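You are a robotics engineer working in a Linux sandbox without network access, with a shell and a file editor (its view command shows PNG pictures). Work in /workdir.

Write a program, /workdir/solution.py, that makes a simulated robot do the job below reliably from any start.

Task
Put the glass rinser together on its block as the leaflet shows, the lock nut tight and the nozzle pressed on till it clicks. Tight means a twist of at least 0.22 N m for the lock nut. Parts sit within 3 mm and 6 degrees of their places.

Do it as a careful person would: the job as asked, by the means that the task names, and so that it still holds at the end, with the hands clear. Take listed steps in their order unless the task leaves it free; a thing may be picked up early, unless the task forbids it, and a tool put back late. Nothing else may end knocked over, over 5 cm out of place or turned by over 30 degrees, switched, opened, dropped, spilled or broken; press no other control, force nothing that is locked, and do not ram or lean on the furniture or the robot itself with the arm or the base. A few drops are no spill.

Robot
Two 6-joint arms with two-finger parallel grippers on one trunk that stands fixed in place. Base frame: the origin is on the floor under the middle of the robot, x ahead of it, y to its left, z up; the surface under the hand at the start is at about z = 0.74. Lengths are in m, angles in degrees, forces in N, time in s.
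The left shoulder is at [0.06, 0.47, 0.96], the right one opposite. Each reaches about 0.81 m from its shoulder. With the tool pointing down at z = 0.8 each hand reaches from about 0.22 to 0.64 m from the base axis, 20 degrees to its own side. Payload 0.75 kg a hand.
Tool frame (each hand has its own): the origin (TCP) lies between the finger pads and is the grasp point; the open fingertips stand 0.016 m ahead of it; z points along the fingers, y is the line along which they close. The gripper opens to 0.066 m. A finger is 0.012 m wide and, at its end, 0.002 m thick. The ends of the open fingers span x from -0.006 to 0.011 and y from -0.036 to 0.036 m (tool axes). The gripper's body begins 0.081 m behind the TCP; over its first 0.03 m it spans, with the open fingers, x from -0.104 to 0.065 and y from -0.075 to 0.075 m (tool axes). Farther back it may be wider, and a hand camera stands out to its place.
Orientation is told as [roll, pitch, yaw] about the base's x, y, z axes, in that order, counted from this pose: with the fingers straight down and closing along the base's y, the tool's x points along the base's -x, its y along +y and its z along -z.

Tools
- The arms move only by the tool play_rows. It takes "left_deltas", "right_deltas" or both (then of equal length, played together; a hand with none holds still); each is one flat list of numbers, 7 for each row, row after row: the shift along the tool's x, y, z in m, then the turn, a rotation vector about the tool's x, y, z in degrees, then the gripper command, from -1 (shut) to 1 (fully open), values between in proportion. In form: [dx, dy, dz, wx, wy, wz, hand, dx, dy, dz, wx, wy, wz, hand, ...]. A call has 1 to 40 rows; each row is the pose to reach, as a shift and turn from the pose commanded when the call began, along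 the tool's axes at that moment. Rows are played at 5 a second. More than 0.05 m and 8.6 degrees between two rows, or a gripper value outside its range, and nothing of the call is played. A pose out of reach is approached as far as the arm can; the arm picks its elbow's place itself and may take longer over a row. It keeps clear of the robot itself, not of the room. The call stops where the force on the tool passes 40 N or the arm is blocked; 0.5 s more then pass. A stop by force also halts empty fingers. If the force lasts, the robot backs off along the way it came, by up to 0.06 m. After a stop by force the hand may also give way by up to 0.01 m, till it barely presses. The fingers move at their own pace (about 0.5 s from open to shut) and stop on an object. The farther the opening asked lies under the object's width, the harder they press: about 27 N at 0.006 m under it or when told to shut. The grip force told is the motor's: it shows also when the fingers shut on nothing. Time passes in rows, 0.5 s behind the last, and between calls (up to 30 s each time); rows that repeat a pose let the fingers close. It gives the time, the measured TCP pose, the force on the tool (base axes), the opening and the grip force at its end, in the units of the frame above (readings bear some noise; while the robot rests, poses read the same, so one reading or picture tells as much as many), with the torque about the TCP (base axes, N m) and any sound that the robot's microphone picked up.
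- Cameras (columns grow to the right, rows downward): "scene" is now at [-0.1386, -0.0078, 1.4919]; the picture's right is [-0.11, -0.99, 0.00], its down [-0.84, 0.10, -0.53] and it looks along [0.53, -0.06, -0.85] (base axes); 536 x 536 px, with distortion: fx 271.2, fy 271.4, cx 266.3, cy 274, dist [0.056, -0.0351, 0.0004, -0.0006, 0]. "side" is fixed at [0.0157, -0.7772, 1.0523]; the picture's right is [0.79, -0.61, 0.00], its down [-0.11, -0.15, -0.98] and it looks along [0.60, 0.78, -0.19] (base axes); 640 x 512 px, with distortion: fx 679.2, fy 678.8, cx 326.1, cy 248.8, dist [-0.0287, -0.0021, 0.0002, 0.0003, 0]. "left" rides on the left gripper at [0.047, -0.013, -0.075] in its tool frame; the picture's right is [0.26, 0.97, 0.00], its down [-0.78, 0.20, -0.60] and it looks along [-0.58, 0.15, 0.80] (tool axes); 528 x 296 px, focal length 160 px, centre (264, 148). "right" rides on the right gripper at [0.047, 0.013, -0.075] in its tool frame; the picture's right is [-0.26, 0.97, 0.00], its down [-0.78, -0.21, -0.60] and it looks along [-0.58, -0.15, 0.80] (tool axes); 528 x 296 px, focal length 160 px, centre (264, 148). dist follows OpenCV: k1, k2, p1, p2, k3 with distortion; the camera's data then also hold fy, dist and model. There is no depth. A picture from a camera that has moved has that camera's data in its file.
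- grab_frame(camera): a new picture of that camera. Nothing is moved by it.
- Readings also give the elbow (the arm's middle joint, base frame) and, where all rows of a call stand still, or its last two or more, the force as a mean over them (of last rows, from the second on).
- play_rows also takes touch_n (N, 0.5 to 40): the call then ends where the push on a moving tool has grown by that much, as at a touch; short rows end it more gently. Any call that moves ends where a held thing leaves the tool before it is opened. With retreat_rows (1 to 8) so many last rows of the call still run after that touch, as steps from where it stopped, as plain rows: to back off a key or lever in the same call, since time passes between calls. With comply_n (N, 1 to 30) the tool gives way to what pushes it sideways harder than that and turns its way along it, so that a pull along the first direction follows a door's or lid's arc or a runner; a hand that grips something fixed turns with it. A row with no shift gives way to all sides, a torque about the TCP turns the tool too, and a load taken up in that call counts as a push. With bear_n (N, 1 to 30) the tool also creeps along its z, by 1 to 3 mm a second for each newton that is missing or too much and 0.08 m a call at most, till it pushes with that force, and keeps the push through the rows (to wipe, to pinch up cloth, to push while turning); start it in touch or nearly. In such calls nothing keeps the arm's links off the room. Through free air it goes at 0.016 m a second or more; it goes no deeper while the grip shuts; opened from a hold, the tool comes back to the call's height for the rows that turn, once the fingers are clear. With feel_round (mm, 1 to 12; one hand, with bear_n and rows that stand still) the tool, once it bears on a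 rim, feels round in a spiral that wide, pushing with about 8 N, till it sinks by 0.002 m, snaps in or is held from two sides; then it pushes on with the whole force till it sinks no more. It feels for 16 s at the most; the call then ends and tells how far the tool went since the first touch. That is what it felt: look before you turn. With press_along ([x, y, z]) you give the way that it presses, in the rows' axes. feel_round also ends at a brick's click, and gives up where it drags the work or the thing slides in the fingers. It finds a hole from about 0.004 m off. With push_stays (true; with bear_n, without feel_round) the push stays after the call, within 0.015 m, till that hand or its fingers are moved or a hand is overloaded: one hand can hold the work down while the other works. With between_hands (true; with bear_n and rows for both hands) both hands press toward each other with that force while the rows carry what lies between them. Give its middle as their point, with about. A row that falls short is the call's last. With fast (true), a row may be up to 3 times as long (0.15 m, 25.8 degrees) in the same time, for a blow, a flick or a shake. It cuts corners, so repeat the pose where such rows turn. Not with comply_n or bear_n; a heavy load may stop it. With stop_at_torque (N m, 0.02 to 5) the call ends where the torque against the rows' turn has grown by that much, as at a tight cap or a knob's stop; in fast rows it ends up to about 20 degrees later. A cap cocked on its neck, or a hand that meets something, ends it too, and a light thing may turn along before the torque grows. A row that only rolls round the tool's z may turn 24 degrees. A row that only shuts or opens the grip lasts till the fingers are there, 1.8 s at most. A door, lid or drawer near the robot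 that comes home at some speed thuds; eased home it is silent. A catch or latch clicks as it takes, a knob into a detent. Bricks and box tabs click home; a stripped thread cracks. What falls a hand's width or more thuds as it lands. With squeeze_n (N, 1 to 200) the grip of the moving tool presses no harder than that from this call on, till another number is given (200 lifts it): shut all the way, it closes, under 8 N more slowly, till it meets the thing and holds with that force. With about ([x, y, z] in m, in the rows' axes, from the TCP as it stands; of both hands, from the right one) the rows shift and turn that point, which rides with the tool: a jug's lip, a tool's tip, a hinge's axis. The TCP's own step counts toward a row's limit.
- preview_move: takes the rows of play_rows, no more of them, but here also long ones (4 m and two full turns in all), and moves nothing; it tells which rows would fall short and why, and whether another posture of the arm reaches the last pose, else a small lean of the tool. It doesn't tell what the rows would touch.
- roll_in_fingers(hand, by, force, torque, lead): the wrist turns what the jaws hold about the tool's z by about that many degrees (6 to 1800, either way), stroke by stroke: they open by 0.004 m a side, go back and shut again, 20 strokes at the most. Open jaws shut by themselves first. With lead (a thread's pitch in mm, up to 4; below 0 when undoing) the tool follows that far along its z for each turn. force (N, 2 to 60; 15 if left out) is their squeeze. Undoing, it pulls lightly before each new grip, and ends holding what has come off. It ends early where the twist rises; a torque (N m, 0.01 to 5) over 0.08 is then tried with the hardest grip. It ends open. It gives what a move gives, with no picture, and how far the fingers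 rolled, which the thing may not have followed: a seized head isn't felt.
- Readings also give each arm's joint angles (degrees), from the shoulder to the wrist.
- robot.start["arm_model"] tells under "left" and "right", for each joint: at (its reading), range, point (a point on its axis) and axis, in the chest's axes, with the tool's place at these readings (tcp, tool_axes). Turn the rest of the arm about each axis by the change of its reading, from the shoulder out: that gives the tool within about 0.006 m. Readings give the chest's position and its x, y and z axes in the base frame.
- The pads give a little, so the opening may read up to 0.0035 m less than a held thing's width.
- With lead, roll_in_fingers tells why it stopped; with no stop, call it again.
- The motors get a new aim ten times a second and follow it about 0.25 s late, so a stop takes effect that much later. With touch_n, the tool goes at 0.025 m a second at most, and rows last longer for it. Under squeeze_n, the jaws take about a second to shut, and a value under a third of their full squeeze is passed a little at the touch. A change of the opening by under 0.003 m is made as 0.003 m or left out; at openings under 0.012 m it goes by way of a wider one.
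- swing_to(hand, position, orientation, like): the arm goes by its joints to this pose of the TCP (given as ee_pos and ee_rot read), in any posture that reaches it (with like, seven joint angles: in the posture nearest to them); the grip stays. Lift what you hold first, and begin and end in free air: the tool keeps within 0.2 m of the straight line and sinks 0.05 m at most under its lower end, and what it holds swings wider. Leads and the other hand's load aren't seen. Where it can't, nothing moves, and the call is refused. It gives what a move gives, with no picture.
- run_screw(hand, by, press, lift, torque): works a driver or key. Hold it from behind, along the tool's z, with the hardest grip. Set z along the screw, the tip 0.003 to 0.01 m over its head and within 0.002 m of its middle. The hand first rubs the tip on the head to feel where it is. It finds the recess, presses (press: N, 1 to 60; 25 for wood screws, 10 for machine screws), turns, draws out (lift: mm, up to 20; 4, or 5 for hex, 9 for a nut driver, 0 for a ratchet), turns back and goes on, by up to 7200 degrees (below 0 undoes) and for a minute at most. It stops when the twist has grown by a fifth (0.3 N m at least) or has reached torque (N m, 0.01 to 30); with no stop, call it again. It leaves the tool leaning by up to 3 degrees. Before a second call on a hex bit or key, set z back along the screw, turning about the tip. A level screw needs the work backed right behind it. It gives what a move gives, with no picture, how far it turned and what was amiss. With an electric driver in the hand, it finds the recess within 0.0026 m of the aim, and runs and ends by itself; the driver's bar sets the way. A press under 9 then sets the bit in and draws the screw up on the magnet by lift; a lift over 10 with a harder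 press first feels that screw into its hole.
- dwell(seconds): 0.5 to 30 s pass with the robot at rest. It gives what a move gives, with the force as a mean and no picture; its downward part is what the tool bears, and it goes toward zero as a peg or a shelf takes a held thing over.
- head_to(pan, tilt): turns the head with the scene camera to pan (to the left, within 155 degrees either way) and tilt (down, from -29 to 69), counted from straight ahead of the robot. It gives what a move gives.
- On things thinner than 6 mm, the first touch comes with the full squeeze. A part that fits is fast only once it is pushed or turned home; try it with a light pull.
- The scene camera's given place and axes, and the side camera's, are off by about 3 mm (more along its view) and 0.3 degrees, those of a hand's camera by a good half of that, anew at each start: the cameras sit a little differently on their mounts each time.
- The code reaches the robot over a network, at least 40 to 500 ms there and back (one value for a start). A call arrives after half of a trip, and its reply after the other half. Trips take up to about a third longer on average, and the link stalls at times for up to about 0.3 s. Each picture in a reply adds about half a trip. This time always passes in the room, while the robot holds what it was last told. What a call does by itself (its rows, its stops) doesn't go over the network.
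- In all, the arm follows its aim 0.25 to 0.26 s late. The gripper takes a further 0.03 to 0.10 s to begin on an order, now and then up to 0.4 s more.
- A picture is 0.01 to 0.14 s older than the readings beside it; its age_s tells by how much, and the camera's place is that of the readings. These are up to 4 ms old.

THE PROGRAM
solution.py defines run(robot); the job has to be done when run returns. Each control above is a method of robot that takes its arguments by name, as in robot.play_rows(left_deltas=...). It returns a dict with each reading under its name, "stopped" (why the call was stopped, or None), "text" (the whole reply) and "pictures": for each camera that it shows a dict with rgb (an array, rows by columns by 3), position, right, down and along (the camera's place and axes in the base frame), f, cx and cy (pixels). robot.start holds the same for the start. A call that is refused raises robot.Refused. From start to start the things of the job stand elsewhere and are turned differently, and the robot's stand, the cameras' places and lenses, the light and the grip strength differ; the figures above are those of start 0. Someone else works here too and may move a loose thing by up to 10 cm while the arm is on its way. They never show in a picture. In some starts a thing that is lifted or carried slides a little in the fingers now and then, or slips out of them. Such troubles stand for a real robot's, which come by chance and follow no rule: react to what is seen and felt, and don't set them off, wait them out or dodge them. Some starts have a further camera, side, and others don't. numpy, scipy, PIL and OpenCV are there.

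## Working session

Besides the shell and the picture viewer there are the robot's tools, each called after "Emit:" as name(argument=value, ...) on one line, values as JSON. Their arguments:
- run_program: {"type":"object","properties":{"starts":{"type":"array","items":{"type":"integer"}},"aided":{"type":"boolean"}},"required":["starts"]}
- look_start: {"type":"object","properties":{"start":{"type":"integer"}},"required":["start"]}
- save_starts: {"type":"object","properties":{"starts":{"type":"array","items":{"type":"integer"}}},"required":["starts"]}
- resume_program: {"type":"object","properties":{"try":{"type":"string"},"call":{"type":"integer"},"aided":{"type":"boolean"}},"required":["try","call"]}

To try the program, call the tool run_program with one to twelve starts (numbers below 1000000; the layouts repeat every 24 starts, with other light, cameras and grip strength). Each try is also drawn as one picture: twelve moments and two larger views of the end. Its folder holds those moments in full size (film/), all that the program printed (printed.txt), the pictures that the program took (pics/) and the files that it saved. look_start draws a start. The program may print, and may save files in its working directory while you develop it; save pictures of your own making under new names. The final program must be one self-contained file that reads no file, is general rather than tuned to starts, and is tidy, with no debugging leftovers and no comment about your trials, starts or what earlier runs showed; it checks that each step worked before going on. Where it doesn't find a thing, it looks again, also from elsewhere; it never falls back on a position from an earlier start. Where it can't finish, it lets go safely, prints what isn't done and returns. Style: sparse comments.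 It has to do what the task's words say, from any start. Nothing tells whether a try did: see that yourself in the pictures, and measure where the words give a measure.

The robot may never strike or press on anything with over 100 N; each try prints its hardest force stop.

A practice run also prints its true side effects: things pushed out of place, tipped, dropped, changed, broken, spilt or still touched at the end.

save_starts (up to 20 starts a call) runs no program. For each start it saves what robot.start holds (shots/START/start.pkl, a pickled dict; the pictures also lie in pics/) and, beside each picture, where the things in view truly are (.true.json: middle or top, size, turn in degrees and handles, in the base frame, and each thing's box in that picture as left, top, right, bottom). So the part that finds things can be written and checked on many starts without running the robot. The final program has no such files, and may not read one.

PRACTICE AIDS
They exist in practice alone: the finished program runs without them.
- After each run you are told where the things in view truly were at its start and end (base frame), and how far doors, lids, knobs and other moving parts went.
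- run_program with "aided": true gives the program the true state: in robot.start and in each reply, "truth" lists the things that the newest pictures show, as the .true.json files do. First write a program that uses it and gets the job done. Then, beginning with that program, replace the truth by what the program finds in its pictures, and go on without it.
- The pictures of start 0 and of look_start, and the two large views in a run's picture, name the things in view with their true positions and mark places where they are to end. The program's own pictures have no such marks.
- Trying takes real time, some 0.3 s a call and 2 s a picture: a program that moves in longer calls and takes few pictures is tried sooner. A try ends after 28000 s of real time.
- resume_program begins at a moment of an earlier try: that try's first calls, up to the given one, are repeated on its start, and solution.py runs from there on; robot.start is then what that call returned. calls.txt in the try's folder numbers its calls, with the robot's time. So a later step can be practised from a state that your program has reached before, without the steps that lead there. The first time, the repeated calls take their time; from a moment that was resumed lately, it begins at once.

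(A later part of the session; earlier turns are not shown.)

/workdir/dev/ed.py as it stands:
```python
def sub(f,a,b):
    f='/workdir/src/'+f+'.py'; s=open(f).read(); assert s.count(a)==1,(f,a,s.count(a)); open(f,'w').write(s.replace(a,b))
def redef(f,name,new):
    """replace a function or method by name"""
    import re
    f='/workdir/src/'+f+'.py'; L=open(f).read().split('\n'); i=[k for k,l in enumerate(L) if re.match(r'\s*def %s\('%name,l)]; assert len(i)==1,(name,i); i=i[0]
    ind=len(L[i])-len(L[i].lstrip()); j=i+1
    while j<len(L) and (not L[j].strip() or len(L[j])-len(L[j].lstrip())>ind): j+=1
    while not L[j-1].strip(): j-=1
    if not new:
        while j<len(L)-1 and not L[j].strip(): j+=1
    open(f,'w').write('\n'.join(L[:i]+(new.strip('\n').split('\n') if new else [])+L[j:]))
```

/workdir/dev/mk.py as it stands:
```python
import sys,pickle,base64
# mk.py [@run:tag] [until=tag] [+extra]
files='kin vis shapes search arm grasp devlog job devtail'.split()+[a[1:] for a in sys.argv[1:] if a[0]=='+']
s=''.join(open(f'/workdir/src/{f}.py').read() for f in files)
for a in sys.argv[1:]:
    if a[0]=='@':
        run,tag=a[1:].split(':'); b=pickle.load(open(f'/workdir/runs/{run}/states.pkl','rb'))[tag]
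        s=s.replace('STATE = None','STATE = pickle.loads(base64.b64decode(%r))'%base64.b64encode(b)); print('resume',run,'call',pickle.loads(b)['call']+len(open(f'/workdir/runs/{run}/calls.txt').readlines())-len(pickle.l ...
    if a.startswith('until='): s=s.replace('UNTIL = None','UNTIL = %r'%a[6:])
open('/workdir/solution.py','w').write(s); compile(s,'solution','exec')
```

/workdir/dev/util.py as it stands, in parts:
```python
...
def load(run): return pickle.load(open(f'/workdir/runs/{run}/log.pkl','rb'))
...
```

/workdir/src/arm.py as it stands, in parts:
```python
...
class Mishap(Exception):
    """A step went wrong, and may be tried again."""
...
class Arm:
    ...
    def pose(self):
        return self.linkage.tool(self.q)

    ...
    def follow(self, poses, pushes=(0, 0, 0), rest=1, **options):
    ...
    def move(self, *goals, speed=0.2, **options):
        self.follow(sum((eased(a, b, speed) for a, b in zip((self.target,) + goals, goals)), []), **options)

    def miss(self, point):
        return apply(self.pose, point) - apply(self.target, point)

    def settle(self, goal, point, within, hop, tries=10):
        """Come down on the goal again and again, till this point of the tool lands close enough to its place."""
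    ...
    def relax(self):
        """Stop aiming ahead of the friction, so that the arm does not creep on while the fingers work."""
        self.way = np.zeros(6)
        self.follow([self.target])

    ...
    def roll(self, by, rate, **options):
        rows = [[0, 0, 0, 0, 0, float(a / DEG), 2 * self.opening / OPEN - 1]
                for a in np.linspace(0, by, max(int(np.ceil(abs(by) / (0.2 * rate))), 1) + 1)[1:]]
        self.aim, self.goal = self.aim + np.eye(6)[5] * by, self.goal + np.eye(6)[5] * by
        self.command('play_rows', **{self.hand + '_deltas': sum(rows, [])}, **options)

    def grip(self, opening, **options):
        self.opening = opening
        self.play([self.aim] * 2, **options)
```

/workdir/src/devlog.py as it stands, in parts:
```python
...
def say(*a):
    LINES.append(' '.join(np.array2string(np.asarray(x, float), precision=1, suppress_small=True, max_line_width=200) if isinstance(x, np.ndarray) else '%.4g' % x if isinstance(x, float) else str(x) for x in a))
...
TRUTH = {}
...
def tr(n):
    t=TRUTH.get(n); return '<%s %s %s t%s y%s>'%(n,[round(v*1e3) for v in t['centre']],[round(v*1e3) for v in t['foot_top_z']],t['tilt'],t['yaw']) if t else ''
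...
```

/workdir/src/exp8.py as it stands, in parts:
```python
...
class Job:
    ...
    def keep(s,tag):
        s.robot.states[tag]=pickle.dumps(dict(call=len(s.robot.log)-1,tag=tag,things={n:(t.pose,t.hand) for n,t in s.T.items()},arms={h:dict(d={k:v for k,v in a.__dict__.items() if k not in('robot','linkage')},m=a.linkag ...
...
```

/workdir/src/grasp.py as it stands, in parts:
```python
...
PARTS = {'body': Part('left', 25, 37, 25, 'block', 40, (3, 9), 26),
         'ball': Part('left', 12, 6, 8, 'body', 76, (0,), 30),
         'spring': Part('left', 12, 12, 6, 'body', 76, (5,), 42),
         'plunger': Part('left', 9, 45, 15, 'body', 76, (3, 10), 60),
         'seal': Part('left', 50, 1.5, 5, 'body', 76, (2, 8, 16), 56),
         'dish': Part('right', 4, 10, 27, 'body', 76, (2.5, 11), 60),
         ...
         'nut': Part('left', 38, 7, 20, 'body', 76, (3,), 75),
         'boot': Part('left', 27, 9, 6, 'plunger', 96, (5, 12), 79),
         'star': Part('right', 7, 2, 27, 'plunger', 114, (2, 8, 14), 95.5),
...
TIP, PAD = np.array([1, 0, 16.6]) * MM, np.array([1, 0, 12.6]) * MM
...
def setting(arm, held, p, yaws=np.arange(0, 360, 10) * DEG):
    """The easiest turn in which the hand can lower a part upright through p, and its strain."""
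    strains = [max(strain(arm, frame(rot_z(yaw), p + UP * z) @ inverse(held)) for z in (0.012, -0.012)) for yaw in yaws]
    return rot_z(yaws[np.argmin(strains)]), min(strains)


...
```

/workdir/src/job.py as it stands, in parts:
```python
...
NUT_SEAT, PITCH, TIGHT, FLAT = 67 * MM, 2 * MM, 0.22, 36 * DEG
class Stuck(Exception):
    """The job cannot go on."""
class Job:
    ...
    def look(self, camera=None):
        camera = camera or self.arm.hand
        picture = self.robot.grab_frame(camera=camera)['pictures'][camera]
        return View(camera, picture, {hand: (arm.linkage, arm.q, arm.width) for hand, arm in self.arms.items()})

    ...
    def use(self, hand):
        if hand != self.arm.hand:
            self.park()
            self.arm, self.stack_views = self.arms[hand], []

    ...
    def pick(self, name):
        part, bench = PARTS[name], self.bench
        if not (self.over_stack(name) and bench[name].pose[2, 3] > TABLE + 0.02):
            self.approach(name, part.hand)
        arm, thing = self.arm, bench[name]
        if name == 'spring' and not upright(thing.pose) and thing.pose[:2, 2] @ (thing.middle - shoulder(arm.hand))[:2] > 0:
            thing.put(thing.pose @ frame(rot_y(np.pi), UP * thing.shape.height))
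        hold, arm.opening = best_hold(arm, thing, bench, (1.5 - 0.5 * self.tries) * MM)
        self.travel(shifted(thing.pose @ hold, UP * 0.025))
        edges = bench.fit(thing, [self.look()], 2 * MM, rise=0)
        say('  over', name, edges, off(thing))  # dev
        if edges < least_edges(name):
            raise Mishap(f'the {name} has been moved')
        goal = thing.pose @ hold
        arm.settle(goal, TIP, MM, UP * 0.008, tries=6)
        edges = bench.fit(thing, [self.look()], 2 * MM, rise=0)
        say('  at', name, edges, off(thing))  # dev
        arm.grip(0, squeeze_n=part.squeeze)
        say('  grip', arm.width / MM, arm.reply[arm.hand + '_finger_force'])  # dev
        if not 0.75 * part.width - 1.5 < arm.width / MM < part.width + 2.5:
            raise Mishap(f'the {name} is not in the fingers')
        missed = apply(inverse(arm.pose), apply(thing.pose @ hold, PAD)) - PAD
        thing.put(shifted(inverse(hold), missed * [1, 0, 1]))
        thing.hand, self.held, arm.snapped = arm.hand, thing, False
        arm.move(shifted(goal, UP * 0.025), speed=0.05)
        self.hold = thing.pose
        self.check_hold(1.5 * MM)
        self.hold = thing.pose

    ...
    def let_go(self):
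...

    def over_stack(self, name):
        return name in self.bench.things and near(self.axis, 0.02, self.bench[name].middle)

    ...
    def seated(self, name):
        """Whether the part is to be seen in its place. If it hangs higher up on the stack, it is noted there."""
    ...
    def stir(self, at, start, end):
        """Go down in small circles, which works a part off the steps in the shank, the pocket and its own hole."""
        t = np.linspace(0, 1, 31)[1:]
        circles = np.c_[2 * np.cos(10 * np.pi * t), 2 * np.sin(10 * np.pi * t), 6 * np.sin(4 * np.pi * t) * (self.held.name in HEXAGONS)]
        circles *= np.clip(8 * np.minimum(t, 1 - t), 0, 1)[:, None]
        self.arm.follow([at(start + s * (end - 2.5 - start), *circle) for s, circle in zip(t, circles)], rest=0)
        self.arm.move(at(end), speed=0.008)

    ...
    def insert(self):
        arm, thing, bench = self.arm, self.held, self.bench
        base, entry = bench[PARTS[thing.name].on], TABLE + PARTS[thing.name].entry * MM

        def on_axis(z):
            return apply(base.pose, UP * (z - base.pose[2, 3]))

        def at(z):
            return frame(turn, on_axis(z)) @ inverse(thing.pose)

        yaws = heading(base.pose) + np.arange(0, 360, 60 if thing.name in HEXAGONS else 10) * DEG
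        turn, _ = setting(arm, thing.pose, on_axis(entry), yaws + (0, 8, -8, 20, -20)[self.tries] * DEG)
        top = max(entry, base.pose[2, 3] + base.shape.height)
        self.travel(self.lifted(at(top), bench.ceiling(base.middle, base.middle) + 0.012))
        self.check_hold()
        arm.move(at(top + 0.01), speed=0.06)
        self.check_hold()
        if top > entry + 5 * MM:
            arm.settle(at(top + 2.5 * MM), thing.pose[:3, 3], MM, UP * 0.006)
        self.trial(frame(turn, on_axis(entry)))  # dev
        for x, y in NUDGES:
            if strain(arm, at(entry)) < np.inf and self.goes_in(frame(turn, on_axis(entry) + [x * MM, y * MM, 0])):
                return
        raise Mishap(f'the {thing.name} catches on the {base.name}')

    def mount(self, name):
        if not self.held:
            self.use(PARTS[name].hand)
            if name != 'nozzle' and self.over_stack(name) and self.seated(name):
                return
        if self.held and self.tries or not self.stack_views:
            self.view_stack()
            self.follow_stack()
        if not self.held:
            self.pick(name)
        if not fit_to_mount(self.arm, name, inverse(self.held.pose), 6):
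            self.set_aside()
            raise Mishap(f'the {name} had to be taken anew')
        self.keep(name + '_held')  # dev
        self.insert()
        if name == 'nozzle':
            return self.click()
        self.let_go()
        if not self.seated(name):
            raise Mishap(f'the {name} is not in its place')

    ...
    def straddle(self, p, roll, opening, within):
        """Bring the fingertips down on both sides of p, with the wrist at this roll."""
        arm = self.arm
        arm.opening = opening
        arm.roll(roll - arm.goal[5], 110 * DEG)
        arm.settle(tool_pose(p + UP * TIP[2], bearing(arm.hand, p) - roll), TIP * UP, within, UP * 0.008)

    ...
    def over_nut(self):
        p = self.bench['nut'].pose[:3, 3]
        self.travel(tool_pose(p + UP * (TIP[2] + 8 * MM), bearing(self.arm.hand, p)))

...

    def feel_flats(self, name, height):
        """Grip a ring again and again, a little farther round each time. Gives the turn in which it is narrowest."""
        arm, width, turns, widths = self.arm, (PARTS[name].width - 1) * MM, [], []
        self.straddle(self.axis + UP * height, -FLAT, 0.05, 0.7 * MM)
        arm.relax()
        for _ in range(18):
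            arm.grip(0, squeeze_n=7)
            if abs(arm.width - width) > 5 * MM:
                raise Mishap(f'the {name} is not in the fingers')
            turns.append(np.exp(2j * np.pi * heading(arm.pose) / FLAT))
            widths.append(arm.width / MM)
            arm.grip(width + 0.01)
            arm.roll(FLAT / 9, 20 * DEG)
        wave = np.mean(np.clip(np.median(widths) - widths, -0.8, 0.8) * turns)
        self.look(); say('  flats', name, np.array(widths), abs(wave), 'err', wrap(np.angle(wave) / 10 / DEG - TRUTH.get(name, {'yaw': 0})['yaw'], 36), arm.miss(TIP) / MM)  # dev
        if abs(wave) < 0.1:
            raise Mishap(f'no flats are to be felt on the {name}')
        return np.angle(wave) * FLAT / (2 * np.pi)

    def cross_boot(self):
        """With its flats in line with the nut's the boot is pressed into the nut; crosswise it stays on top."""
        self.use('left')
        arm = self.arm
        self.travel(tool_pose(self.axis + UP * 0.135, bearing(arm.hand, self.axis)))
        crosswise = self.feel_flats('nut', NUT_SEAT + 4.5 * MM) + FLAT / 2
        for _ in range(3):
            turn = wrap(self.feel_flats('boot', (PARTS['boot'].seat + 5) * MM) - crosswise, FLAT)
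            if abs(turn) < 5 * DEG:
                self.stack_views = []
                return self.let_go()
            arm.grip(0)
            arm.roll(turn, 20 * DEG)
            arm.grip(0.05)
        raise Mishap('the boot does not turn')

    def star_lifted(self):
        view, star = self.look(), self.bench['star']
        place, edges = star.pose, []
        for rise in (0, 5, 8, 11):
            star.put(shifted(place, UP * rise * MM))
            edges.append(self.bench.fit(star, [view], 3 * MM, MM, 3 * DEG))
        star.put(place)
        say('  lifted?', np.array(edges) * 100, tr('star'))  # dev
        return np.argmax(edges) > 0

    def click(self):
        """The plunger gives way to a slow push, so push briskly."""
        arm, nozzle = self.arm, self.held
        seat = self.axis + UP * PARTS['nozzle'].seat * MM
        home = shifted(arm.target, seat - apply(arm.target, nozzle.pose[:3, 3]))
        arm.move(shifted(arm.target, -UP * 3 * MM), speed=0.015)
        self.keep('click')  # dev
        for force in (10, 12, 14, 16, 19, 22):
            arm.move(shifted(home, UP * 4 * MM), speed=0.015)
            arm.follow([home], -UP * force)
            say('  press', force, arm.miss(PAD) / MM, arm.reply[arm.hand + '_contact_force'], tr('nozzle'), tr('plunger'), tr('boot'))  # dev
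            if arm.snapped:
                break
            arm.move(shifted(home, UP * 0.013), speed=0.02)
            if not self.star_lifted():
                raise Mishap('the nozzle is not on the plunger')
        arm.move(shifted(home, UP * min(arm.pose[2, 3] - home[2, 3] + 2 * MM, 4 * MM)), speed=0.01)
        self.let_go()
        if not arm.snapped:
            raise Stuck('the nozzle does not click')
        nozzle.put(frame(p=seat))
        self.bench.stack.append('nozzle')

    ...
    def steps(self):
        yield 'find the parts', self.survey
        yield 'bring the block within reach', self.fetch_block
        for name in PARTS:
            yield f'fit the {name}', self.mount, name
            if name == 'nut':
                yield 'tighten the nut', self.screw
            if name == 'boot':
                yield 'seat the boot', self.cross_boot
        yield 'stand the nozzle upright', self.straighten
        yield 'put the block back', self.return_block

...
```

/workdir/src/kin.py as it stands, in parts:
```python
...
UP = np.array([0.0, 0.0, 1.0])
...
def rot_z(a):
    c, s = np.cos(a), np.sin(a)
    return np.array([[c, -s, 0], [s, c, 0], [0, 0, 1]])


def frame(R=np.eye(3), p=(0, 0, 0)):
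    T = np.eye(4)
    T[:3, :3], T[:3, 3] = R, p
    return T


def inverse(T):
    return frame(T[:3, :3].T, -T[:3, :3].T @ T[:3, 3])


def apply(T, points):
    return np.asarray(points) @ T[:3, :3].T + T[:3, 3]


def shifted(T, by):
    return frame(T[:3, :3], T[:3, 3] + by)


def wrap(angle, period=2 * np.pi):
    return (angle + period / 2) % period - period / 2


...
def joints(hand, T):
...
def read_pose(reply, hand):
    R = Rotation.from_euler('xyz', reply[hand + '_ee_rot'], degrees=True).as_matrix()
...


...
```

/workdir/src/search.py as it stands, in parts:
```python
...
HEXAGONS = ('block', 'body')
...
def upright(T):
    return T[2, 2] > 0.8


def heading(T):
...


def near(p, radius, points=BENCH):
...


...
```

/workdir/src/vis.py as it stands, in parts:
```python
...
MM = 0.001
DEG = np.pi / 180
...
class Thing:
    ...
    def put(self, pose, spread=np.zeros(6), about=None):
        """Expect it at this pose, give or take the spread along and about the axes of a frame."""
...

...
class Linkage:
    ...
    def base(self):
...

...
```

```bash
cd /workdir; awk '/STATE seal_held/,0' runs/045_start100/dev.txt | grep -v "settle\|CAUGHT" | grep -n "" | sed -n '36,62p' | cut -c1-190; cd src; cat vis.py
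```

```text
36:  down 16 short 7.217 [ 1.2 -4.   9.5] [1.3, -2.5, 3.2]
37:  in hand [-0.   0.1  1.7  0.   7.2 -0. ] 0.1797 at [345   5 828] err [ -3.3   2.  -11. ] tilt 9/31
38:  in hand [ -0.5   0.2 -11.    0.2  -1.2  -0. ] 0.1868 at [345   5 828] err [-2.2  2.5  2.1] tilt 1/31
39:  in hand [ 0.  -0.1  1.2 -0.1  1.5  0. ] 0.2235 at [344   7 823] err [ -2.5   0.  -10. ] tilt 5/19
40:  in hand [ -4.1   0.   -9.1  -0.2 -13.1  -0. ] 0.7731 at [344   7 823] err [-0.  -2.4  0.9] tilt 20/19
41:  down 7 short 13.03 [-1.   0.8  1.2] [-3.2, 5.2, 0.6]
42:   ! 451 stopped in row 6 (left hand): the held thing left the tool; the commanded pose is now the measured one
43:MISHAP stopped in row 6 (left hand): the held thing left the tool; the commanded pose is now the measured one
44:  NOT found seal <seal [343, 9, 812] [800, 824] t22 y-160.0> 31,38 29,23 25,27
45:  search [300. 100. 740.]
46:  NOT found seal <seal [343, 9, 812] [800, 824] t22 y-160.0> 40,30 37,25 26,36
47:  search [ 300. -100.  740.]
48:  NOT found seal <seal [343, 9, 812] [800, 824] t22 y-160.0> 38,25 39,24 32,29
49:  search [420. 100. 740.]
50:  found seal at [343   9 812] err [ -6.6 -13.3 -20. ] tilt 0/22 54,37 53,38 23,10
51:  NOT found seal <seal [343, 9, 812] [800, 824] t22 y-160.0> 34,35 32,27 32,23
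52:  search [ 300. -100.  740.]
53:  NOT found seal <seal [343, 9, 812] [800, 824] t22 y-160.0> 35,26 31,30 33,25
54:  search [300. 100. 740.]
55:  NOT found seal <seal [343, 9, 812] [800, 824] t22 y-160.0> 44,34 44,28 33,40
56:  search [ 420. -100.  740.]
57:  NOT found seal <seal [343, 9, 812] [800, 824] t22 y-160.0> 29,9 23,7 22,6
58:  search [420. 100. 740.]
59:  NOT found seal <seal [343, 9, 812] [800, 824] t22 y-160.0> 48,38 44,38 28,9
60:  search [ 540. -100.  740.]
61:  NOT found seal <seal [343, 9, 812] [800, 824] t22 y-160.0> 24,25 25,21 20,25
62:  search [540. 100. 740.]

# ---------------------------------------------------------------- pictures
MM = 0.001
DEG = np.pi / 180
TABLE = 0.74
# Convex pieces of a finger: x, y beyond half the opening, z in the tool frame.
FINGER = [np.array(piece) * MM for piece in (
    [(-5.9, 0.2, 16.6), (7.7, 0.2, 16.6), (-5.9, 2.3, 16.6), (7.7, 2.3, 16.6), (17.3, 22.5, -30), (17.3, 4.7, -30),
     (-25, 6.4, -47), (-26, 6.8, -53), (20, 7, -55)],
    [(19, 7, -33), (19, 26, -31), (21, 36, -36), (21, 42, -50), (21, 42, -70), (21, 7, -70), (-26, 7, -53),
     (-26, 42, -50), (-45, 7, -75), (-45, 42, -75)])]
FINGER_EDGES = np.array([[(9.12, 5.14, 10), (17.24, 22.48, -30)], [(-3.84, 0.68, 11), (-24.68, 6.4, -47)],
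                         [(-4, 0.19, 16.6), (6, 0.19, 16.6)]]) * MM


def both_fingers(points, width):
    points = points + [0, width / 2, 0]
    return [points, points * [1, -1, 1]]


def camera_pose(picture):
    axes = np.array([picture[k] for k in ('right', 'down', 'along')]).T
    return frame(Rotation.from_matrix(axes).as_matrix(), picture['position'])


def twist(v):
    return frame(rot(v[3:]), v[:3])


def screws(T):
    """Screws (shift at the origin, turn) of the six motions along and about a frame's axes."""
    axes = T[:3, :3].T
    return np.block([[axes, np.zeros((3, 3))], [np.cross(T[:3, 3], axes), axes]])


def sample(image, uv, how=cv2.INTER_LINEAR):
    flat = np.asarray(uv, np.float32).reshape(-1, 2)
    padded = np.vstack([flat, np.zeros((1024 - len(flat) % 1024, 2), np.float32)])
    values = cv2.remap(image, padded.reshape(-1, 1024, 2), None, how)
    return values.reshape((-1,) + image.shape[2:])[:len(flat)].reshape(np.shape(uv)[:-1] + image.shape[2:])


class Unknown:
    """Numbers to be fitted, with the spread that is expected of them."""

    def __init__(self, spread):
        self.spread = np.maximum(np.array(spread, float), 1e-8)
        self.value = np.zeros(len(spread))


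class Shape:
    """A turned solid, given in mm as levels of height, inner and outer radius, and further straight edges."""

    def __init__(self, levels=(), lines=(), sphere=None, faint=()):
        self.levels = np.array(levels, float).reshape(-1, 3) * MM
        self.lines = np.array(lines, float).reshape(-1, 2, 3) * MM
        self.sphere = None if sphere is None else np.array(sphere) * MM
        self.faint = faint
        self.skin = self.cloud(3 * MM)
        self.radius, self.height = np.linalg.norm(self.skin[:, :2], axis=1).max(), self.skin[:, 2].max()

    def curves(self, eye):
        """Circles (centre, two radii as vectors) and straight lines that show as edges from this eye."""
        circles, lines = [], list(self.lines)
        for i, (z, *radii) in enumerate(self.levels):
            circles += [np.array([(0, 0, z), (r, 0, 0), (0, r, 0)]) for j, r in enumerate(radii)
                        if r > 0 and (i, j) not in self.faint]
        far, way = np.hypot(*eye[:2]) + 1e-9, np.arctan2(eye[1], eye[0])
        for i, ((z0, _, r0), (z1, _, r1)) in enumerate(zip(self.levels, self.levels[1:])):
            if z1 - z0 > 5 * MM and not {(i, 1), (i + 1, 1)} <= set(self.faint):
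                cosine = (r0 + (r1 - r0) * (eye[2] - z0) / (z1 - z0)) / far
                for sign in (-1, 1):
                    out = rot_z(way + sign * np.arccos(np.clip(cosine, -1, 1)))[:, 0]
                    lines.append(np.array([r0 * out + z0 * UP, r1 * out + z1 * UP]))
        if self.sphere is not None:
            centre, r = self.sphere[0] * UP, self.sphere[1]
            sight, sine = unit(eye - centre), r / np.linalg.norm(eye - centre)
            across = unit(np.cross(sight, [1e-4, 0, 1])) * r * np.sqrt(max(1 - sine ** 2, 0.01))
            circles.append(np.array([centre + sight * r * sine, across, np.cross(sight, across)]))
        return circles, lines

    def edges(self, eye, pitch):
        circles, lines = self.curves(eye)
        points, tangents = [], []
        for centre, a, b in circles:
            t = np.linspace(0, 2 * np.pi, int(np.clip(6.28 * np.linalg.norm(a) / pitch, 12, 100)), False)[:, None]
            points.append(centre + np.cos(t) * a + np.sin(t) * b)
            tangents.append(unit(np.cos(t) * b - np.sin(t) * a))
        for a, b in lines:
            count = int(np.clip(np.linalg.norm(np.cross(b - a, unit(eye - a))) / pitch, 1, 30))
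            points.append(a + (np.arange(count)[:, None] + 0.5) / count * (b - a))
            tangents.append(np.tile(unit(b - a), (count, 1)))
        return np.vstack(points), np.vstack(tangents), np.repeat(np.arange(len(points)), [len(p) for p in points])

    def cloud(self, pitch, inward=0.0):
        """Points all over its outside, or that deep in its wall."""
        points = [np.linspace(a, b, int(np.linalg.norm(b - a) / pitch) + 2) for a, b in self.lines]
        for low, high in zip(self.levels, self.levels[1:]):
            count = int((high[0] - low[0]) / pitch) + 2
            for z, inner, outer in np.linspace(low, high, count):
                r = max(outer - inward, (inner + outer) / 2)
                t = np.linspace(0, 2 * np.pi, int(2 * np.pi * r / pitch) + 3, False)
                points.append(np.c_[r * np.cos(t), r * np.sin(t), np.full(len(t), z)])
        return np.vstack(points)

    def hides(self, points, eye, grow):
        """Which points have the solid, grown by that much, between them and the eye."""
        hidden, ray = np.zeros(len(points), bool), eye - points
        rise = np.where(abs(ray[:, 2]) < 1e-9, 1e-9, ray[:, 2])
        nearest = -(points[:, :2] * ray[:, :2]).sum(1) / ((ray[:, :2] ** 2).sum(1) + 1e-12)
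        for low, high in zip(self.levels, self.levels[1:]):
            if high[0] > low[0]:
                ends = np.array([[low[0] - grow], [high[0] + grow]])
                t0, t1 = np.clip(np.sort((ends - points[:, 2]) / rise, 0), 0, 1)
                at = points + np.array([t0, np.clip(nearest, t0, t1), t1])[..., None] * ray
                r, share = np.hypot(at[..., 0], at[..., 1]), np.clip((at[..., 2] - low[0]) / (high[0] - low[0]), 0, 1)
                inner, outer = (low[k] + share * (high[k] - low[k]) for k in (1, 2))
                hidden |= (t1 > t0) & (r < outer + grow).any(0) & (r > inner - grow).any(0)
        return hidden


class Thing:
    """A shape with a pose, counted from the base or from the tool of the hand that holds it."""

    def __init__(self, name, shape, pose=None, hand=None):
        self.name, self.shape, self.hand = name, shape, hand
        self.put(np.eye(4) if pose is None else pose)

    def put(self, pose, spread=np.zeros(6), about=None):
        """Expect it at this pose, give or take the spread along and about the axes of a frame."""
        self.about = frame(p=pose[:3, 3]) if about is None else about
        self.rest, self.motion = inverse(self.about) @ pose, Unknown(spread)

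    @property
    def pose(self):
        return self.about @ twist(self.motion.value) @ self.rest

    @property
    def middle(self):
        return apply(self.pose, UP * self.shape.height / 2)

    def carrier(self, view):
        return view.tool(self.hand) if self.hand else np.eye(4)

    def placed(self, view):
        return self.carrier(view) @ self.pose

    def freedoms(self, view):
        return [(self.motion, screws(self.carrier(view) @ self.about))]


class Linkage:
    """How an arm and its camera truly lie, against what the motors read."""

    def __init__(self, hand, mount):
        self.hand, self.told_mount, self.foot = hand, mount, frame(p=shoulder(hand))
        self.offsets = Unknown(np.array([1.5, 0.3, 0.4, 3.5, 2, 3.5]) * DEG)
        self.foot_error = Unknown([5 * MM, 5 * MM, 2 * MM, 0.3 * DEG, 0.3 * DEG, 0])
        self.mount_error = Unknown([1.2 * MM, 1.2 * MM, 2 * MM, 0.12 * DEG, 0.12 * DEG, 0.12 * DEG])

    @property
    def mount(self):
        return self.told_mount @ twist(self.mount_error.value)

    @property
    def base(self):
        return self.foot @ twist(self.foot_error.value) @ inverse(self.foot)

    def tool(self, q):
        return self.base @ forward(self.hand, q + self.offsets.value)

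    def readings(self, tool):
        return joints(self.hand, inverse(self.base) @ tool) - self.offsets.value

    def freedoms(self, q):
        _, points, axes = chain(self.hand, q + self.offsets.value)
        return [(self.foot_error, screws(self.foot)),
                (self.offsets, np.hstack([np.cross(apply(self.base, points), axes), axes]))]


class View:
    """A picture with the state of both arms: for each hand its linkage, joint readings and opening."""

    def __init__(self, camera, picture, arms, slack=(0.2 * MM, 0.08 * DEG)):
        self.name, self.arms = camera, arms
        self.focal = np.array([picture['f'], picture.get('fy', picture['f'])])
        self.centre = np.array([picture['cx'], picture['cy']]) - 0.5
        self.lens = np.array(picture.get('dist', np.zeros(5)), float)
        self.told = camera_pose(picture)
        self.slack = Unknown(np.repeat(slack, 3))
        self.rgb = np.asarray(picture['rgb'], np.float32)
        smooth = cv2.GaussianBlur(self.rgb, (0, 0), 0.6)
        self.slopes = [cv2.Scharr(smooth, -1, *d) / 32 for d in ((1, 0), (0, 1))]
        self.grain = max(0.35, float(np.median(np.linalg.norm(self.slopes[0][::2, ::2], axis=2))))
        self.clear = self.uncovered()

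    def tool(self, hand):
        linkage, q, _ = self.arms[hand]
        return linkage.tool(q) @ twist(self.slack.value * (hand == self.name))

    @property
    def camera(self):
        if self.name in self.arms:
            return self.tool(self.name) @ self.arms[self.name][0].mount
        return self.told @ twist(self.slack.value)

    def freedoms(self, thing):
        """The unknowns that move the thing against the camera, with their screws."""
        if self.name in self.arms:
            linkage, q, _ = self.arms[self.name]
            mine = [(linkage.mount_error, screws(self.camera))]
            if thing.hand != self.name:
                mine += linkage.freedoms(q) + [(self.slack, screws(self.tool(self.name)))]
        else:
            mine = [(self.slack, screws(self.camera))]
        return thing.freedoms(self) + [(unknown, -motion) for unknown, motion in mine]

    def pixels(self, seen):
        """Picture points of points in the camera's frame."""
        uv = np.clip(seen[..., :2] / np.maximum(seen[..., 2:], 1e-3), -30, 30)
        if self.lens.any():
            k1, k2, p1, p2, _ = self.lens
            r2 = np.minimum((uv ** 2).sum(-1, keepdims=True), 2.5)
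            uv = uv * (1 + k1 * r2 + k2 * r2 ** 2 + 2 * p1 * uv[..., 1:] + 2 * p2 * uv[..., :1]) + r2 * [p2, p1]
        return uv * self.focal + self.centre

    def project(self, points):
        return self.pixels(apply(inverse(self.camera), points))

    def on_plane(self, uv, z):
        uv = (np.asarray(uv, float) - self.centre) / self.focal
        if self.lens.any():
            uv = cv2.undistortPoints(uv.reshape(-1, 1, 2), np.eye(3), self.lens).reshape(uv.shape)
        C = self.camera
        rays = uv @ C[:3, :2].T + C[:3, 2]
        return C[:3, 3] + rays * (z - C[2, 3]) / np.minimum(rays[..., 2:], -1e-3)

    def hull(self, mask, points, value):
        corners = cv2.convexHull((self.project(points) * 8).round().astype(np.int32))
        cv2.fillConvexPoly(mask, corners, value, shift=3)

    def uncovered(self):
        mask = np.zeros(self.rgb.shape[:2], np.uint8)
        mask[1:-1, 1:-1] = 1
        for hand, (_, _, width) in self.arms.items():
            for piece in FINGER:
                for points in both_fingers(piece, width):
                    points = apply(self.tool(hand), points)
                    if hand == self.name or apply(inverse(self.camera), points)[:, 2].min() > 0.01:
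                        self.hull(mask, points, 0)
        return cv2.erode(mask, np.ones((5, 5), np.uint8))


class Sighting:
    """The edges of a thing that a view should show, and where the picture has them."""

    def __init__(self, view, thing, others=(), pitch=2.5):
        self.view, self.thing = view, thing
        C, P = view.camera, thing.placed(view)
        eye = apply(inverse(P), C[:3, 3])
        points, tangents, curve = thing.shape.edges(eye, pitch * np.linalg.norm(eye) / view.focal[0])
        world = apply(P, points)
        uv = view.project(world)
        facing = ~thing.shape.hides(points, eye, -0.15 * MM)
        if thing.name == 'fingers':
            shown = ((uv > 3) & (uv < np.array(view.clear.shape[::-1]) - 4)).all(1)
        else:
            shown = facing & (sample(view.clear, uv, cv2.INTER_NEAREST) > 0)
        for other in others:
            if other is not thing and len(other.shape.levels) and shown.any():
                back = inverse(other.placed(view))
                shown &= ~other.shape.hides(apply(back, world), apply(back, C[:3, 3]), -0.1 * MM)
        self.share = shown.sum() / max(facing.sum(), 1)
        self.points, self.curve, self.uv = points[shown], curve[shown], uv[shown]
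        along = unit(view.project(apply(P, self.points + 1e-4 * tangents[shown])) - self.uv)
        self.normal = along[:, ::-1] * [1, -1]

    def slopes(self, uv, how=cv2.INTER_LINEAR):
        """The colour's change across the edges at these points (edge, try, 2), in units of the grain."""
        return sum(sample(self.view.slopes[k], uv, how) * self.normal[:, None, k:k + 1] for k in (0, 1)) / self.view.grain

    def match(self, reach):
        steps = np.arange(-np.ceil(reach) - 0.5, np.ceil(reach) + 0.6, 0.5)
        uv = self.uv[:, None] + steps[:, None] * self.normal[:, None]
        strength = np.linalg.norm(self.slopes(uv, cv2.INTER_CUBIC), axis=2)
        before, at, after = strength[:, :-2], strength[:, 1:-1], strength[:, 2:]
        merit = ((at >= before) & (at > after) & (at > 4)) * np.sqrt(at) * np.exp(-(steps[1:-1] / reach) ** 2)
        best = np.arange(len(at)), merit.argmax(1)
        before, at, after = before[best], at[best], after[best]
        self.miss = steps[1:-1][best[1]] + 0.25 * (before - after) / np.minimum(before - 2 * at + after, -1e-6)
        self.weight = (merit[best] > 0) * at ** 2 / (at ** 2 + 12 ** 2)
        self.miss[self.weight == 0] = 0
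        self.found = self.uv + self.miss[:, None] * self.normal

    def linear(self):
        """How far each edge lies beyond where it was found, and how a screw changes that."""
        C, world = self.view.camera, apply(self.thing.placed(self.view), self.points)
        seen = apply(inverse(C), world)
        across = self.normal * self.view.focal / seen[:, 2:]
        slope = np.c_[across, -(across * seen[:, :2]).sum(1) / seen[:, 2]] @ C[:3, :3].T
        return ((self.view.pixels(seen) - self.found) * self.normal).sum(1), np.c_[slope, np.cross(world, slope)]

    def agreement(self):
        """The share of the expected edges that the picture bears out."""
        self.match(1.5)
        return float(np.mean((self.weight > 0) & (abs(self.miss) < 0.8))) if len(self.uv) > 5 else 0.0


def adjust(pairs, unknowns, reaches, others=()):
    """Fit the unknowns so that the things' edges fall on those of the views. Gives their covariance."""
    ends = np.cumsum([len(u.value) for u in unknowns])
    slots = {u: np.arange(end - len(u.value), end) for u, end in zip(unknowns, ends)}
    spread = np.concatenate([u.spread for u in unknowns])
    for reach in reaches:
        sightings = [Sighting(view, thing, others) for view, thing in pairs]
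        sightings = [s for s in sightings if len(s.uv) > 3]
        for s in sightings:
            s.match(reach)
        for _ in range(3):
            normal, pull = np.eye(len(spread)), np.concatenate([u.value for u in unknowns]) / spread
            for s in sightings:
                moving = [(slots[u], motion) for u, motion in s.view.freedoms(s.thing) if u in slots]
                if moving:
                    at = np.concatenate([slot for slot, _ in moving])
                    miss, slope = s.linear()
                    J = slope @ np.vstack([motion for _, motion in moving]).T * spread[at]
                    weight = s.weight / (1 + (miss / (0.4 * reach)) ** 2) ** 2 / (0.3 * reach) ** 2
                    normal[np.ix_(at, at)] += J.T @ (J * weight[:, None])
                    pull[at] += J.T @ (weight * miss)
            step = np.linalg.solve(normal, pull) * spread
            for u, at in slots.items():
                u.value = u.value - step[at]
    return np.linalg.inv(normal) * np.outer(spread, spread)


def fingers_of(view):
    lines = np.concatenate(both_fingers(FINGER_EDGES, view.arms[view.name][2])) / MM
    return Thing('fingers', Shape(lines=lines), hand=view.name)


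def sweep(thing, views, moves, others=()):
    """How strong the edges would be if the thing were moved by each of these small steps (in its own freedoms)."""
    total, count = np.zeros(len(moves)), 10
    for view in views:
        s = Sighting(view, thing, others, pitch=3.5)
        if len(s.uv) > 3:
            motion = moves @ thing.freedoms(view)[0][1]
            world = apply(thing.placed(view), s.points)[:, None]
            uv = view.project(world + motion[:, :3] + np.cross(motion[:, 3:], world))
            strength = np.linalg.norm(s.slopes(uv), axis=2) * sample(view.clear, uv, cv2.INTER_NEAREST)
            total, count = total + (strength / (strength + 12)).sum(0), count + len(uv)
    return total / count


def grid(*spans):
    """All combinations of steps; each span is (half width, step), or 0 for none."""
    axes = [np.arange(-round(s[0] / s[1]), round(s[0] / s[1]) + 1) * s[1] if s else [0.0] for s in spans]
    return np.stack(np.meshgrid(*axes, indexing='ij'), -1).reshape(-1, len(spans))
```

```bash
cd /workdir/dev; cat > t5.py <<'E'
from util import *
run=sys.argv[1]; a,b=int(sys.argv[2]),int(sys.argv[3])
for i,(n,k,r,note) in enumerate(load(run)):
    if a<=i<=b:
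        h=note['hand']
        if n=='grab_frame': print(i,'pic'); continue
        P=read_pose(r,h); print(i,n[:4],len(k.get(h+'_deltas',[]))//7,'pad',(apply(P,[0.001,0,0.0126])*1e3).round(0),'q',np.degrees(joints(h,P)).round(0),r[h+'_grip_width'],r[h+'_contact_force'])
E
python3 t5.py 045_start100 447 458
```

```text
447 play 5 pad [343.  11. 821.] q [-58.  54.  47.  -1.  87.   5.] 0.0466 [-0.6, 0.8, 1.8]
448 play 5 pad [344.  12. 816.] q [-58.  54.  48.  -1.  86.   5.] 0.0466 [-1.3, 2.0, 1.3]
449 play 4 pad [343.  13. 809.] q [-58.  54.  49.  -1.  85.   5.] 0.0466 [-3.2, 5.2, 0.6]
450 pic
451 play 6 pad [322.  41. 813.] q [-58.  71.  20.  -2. 117.   0.] 0.0215 [-0.4, 0.2, 0.3]
452 play 2 pad [322.  41. 811.] q [-58.  71.  20.  -2. 117.   0.] 0.0315 [-0.3, -0.7, -0.4]
453 play 9 pad [311.  56. 870.] q [-58.  59.  33.  -2. 117.   0.] 0.0315 [5.1, -7.0, -0.7]
454 swin 0 pad [311.  57. 872.] q [-58.  58.  33.  -2. 117.   0.] 0.0315 [0.0, 1.6, -2.2]
455 play 20 pad [332.  76. 880.] q [-48.  20.  98. -23.  49.  56.] 0.066 [4.1, -4.7, -0.5]
456 pic
457 play 33 pad [288.  44. 884.] q [-71.  21.  99.  29.  49. -77.] 0.066 [1.6, -2.6, -1.4]
458 pic
```

```bash
cd /workdir/src; cat > /tmp/e.py <<'E'
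exec(open('../dev/ed.py').read())
redef('job','cross_boot','')
redef('job','star_lifted','')
redef('job','feel_flats','''
    def feel_flats(self, thing):
        """Find the flats of a ten-sided ring by its width, and turn the open fingers square to them."""
        arm, opening, headings, widths = self.arm, self.arm.opening, [], []
        arm.relax()
        for step in (-2.5, 1, 1, 1, 1, 1):
            arm.roll(step * FLAT / 6, 30 * DEG)
            arm.grip(0, squeeze_n=7)
            if abs(arm.width / MM + 2 - PARTS[thing.name].width) > 5:
                raise Mishap(f'the {thing.name} is not in the fingers')
            headings.append(np.arctan2(arm.pose[1, 1], arm.pose[0, 1]))
            widths.append(arm.width / MM)
            arm.grip(opening)
        wave = np.mean((np.mean(widths) - widths) * np.exp(2j * np.pi * np.array(headings) / FLAT))
        flats = np.angle(wave) * FLAT / (2 * np.pi)
        self.look(); say('  flats', thing.name, np.array(widths), abs(wave), 'err', wrap(flats / DEG - TRUTH.get(thing.name, {'yaw': 0})['yaw'] + 18, 36), arm.miss(TIP) / MM)  # dev
        thing.put(frame(rot_z(flats), thing.pose[:3, 3]))
        arm.roll((headings[-1] - flats) % FLAT - FLAT, 30 * DEG)

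    def feel_nut(self):
        self.use('left')
        self.over_nut()
        self.straddle(self.bench['nut'].pose[:3, 3] + UP * 4.5 * MM, 0, 0.05, MM)
        self.feel_flats(self.bench['nut'])
        self.let_go()
''')
redef('job','click','''
    def click(self):
        """The plunger gives way to a slow push, so push briskly."""
        arm, nozzle = self.arm, self.held
        seat = self.axis + UP * PARTS['nozzle'].seat * MM
        home = shifted(arm.target, seat - apply(arm.target, nozzle.pose[:3, 3]))
        arm.move(shifted(arm.target, -UP * 3 * MM), speed=0.015)
        self.keep('click')  # dev
        arm.move(shifted(home, UP * 4 * MM), speed=0.015)
        for force in (12.5, 15, 18, 21, 25):
            arm.follow([home], -UP * force)
            say('  press', force, arm.miss(PAD) / MM, arm.reply[arm.hand + '_contact_force'], tr('nozzle'), tr('plunger'), tr('boot'))  # dev
            arm.move(shifted(home, UP * min(arm.pose[2, 3] - home[2, 3] + 2 * MM, 4 * MM)), speed=0.01)
            if arm.snapped:
                break
            self.stir(lambda depth, x=0, y=0, _=0: shifted(home, np.array([x, y, -depth]) * MM), -7, -4)
        self.let_go()
        if not arm.snapped:
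            raise Stuck('the nozzle does not click')
        nozzle.put(frame(p=seat))
        self.bench.stack.append('nozzle')
''')
sub('job',"""        arm.settle(goal, TIP, MM, UP * 0.008, tries=6)
""","""        arm.settle(goal, TIP, MM, UP * 0.008, tries=6)
        if name == 'boot' and upright(thing.pose):
            self.feel_flats(thing)
            goal, hold = arm.target, inverse(thing.pose) @ arm.target
""")
sub('job',"""        yaws = heading(base.pose) + np.arange(0, 360, 60 if thing.name in HEXAGONS else 10) * DEG
        turn, _ = setting(arm, thing.pose, on_axis(entry), yaws + (0, 8, -8, 20, -20)[self.tries] * DEG)
""","""        # With its flats in line with the nut's, the boot would be pressed into the nut; crosswise it stays on top.
        yaws = np.arange(0, 360, 10) * DEG
        if thing.name == 'boot':
            yaws = heading(bench['nut'].pose) + np.arange(0.5, 10) * FLAT
        if thing.name == 'body':
            yaws = heading(base.pose) + (np.arange(0, 360, 60) + (0, 8, -8, 20, -20)[self.tries]) * DEG
        turn, _ = setting(arm, thing.pose, on_axis(entry), yaws)
""")
sub('job',"""            if name == 'boot':
                yield 'seat the boot', self.cross_boot
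""","""                yield 'feel the flats of the nut', self.feel_nut
""")
sub('job',"""    def over_stack(self, name):
        return name in self.bench.things and near(self.axis, 0.02, self.bench[name].middle)""","""    def over_stack(self, name, within):
        return name in self.bench.things and near(self.axis, within, self.bench[name].middle)""")
sub('job',"if not (self.over_stack(name) and","if not (self.over_stack(name, 0.02) and")
sub('job',"self.over_stack(name) and self.seated(name)","self.tries and self.over_stack(name, 0.07) and self.seated(name)")
sub('grasp',"96, (5, 12), 79","96, (5, 13), 79")
E
python3 /tmp/e.py; python3 ../dev/mk.py
```

```text
(no output)
```

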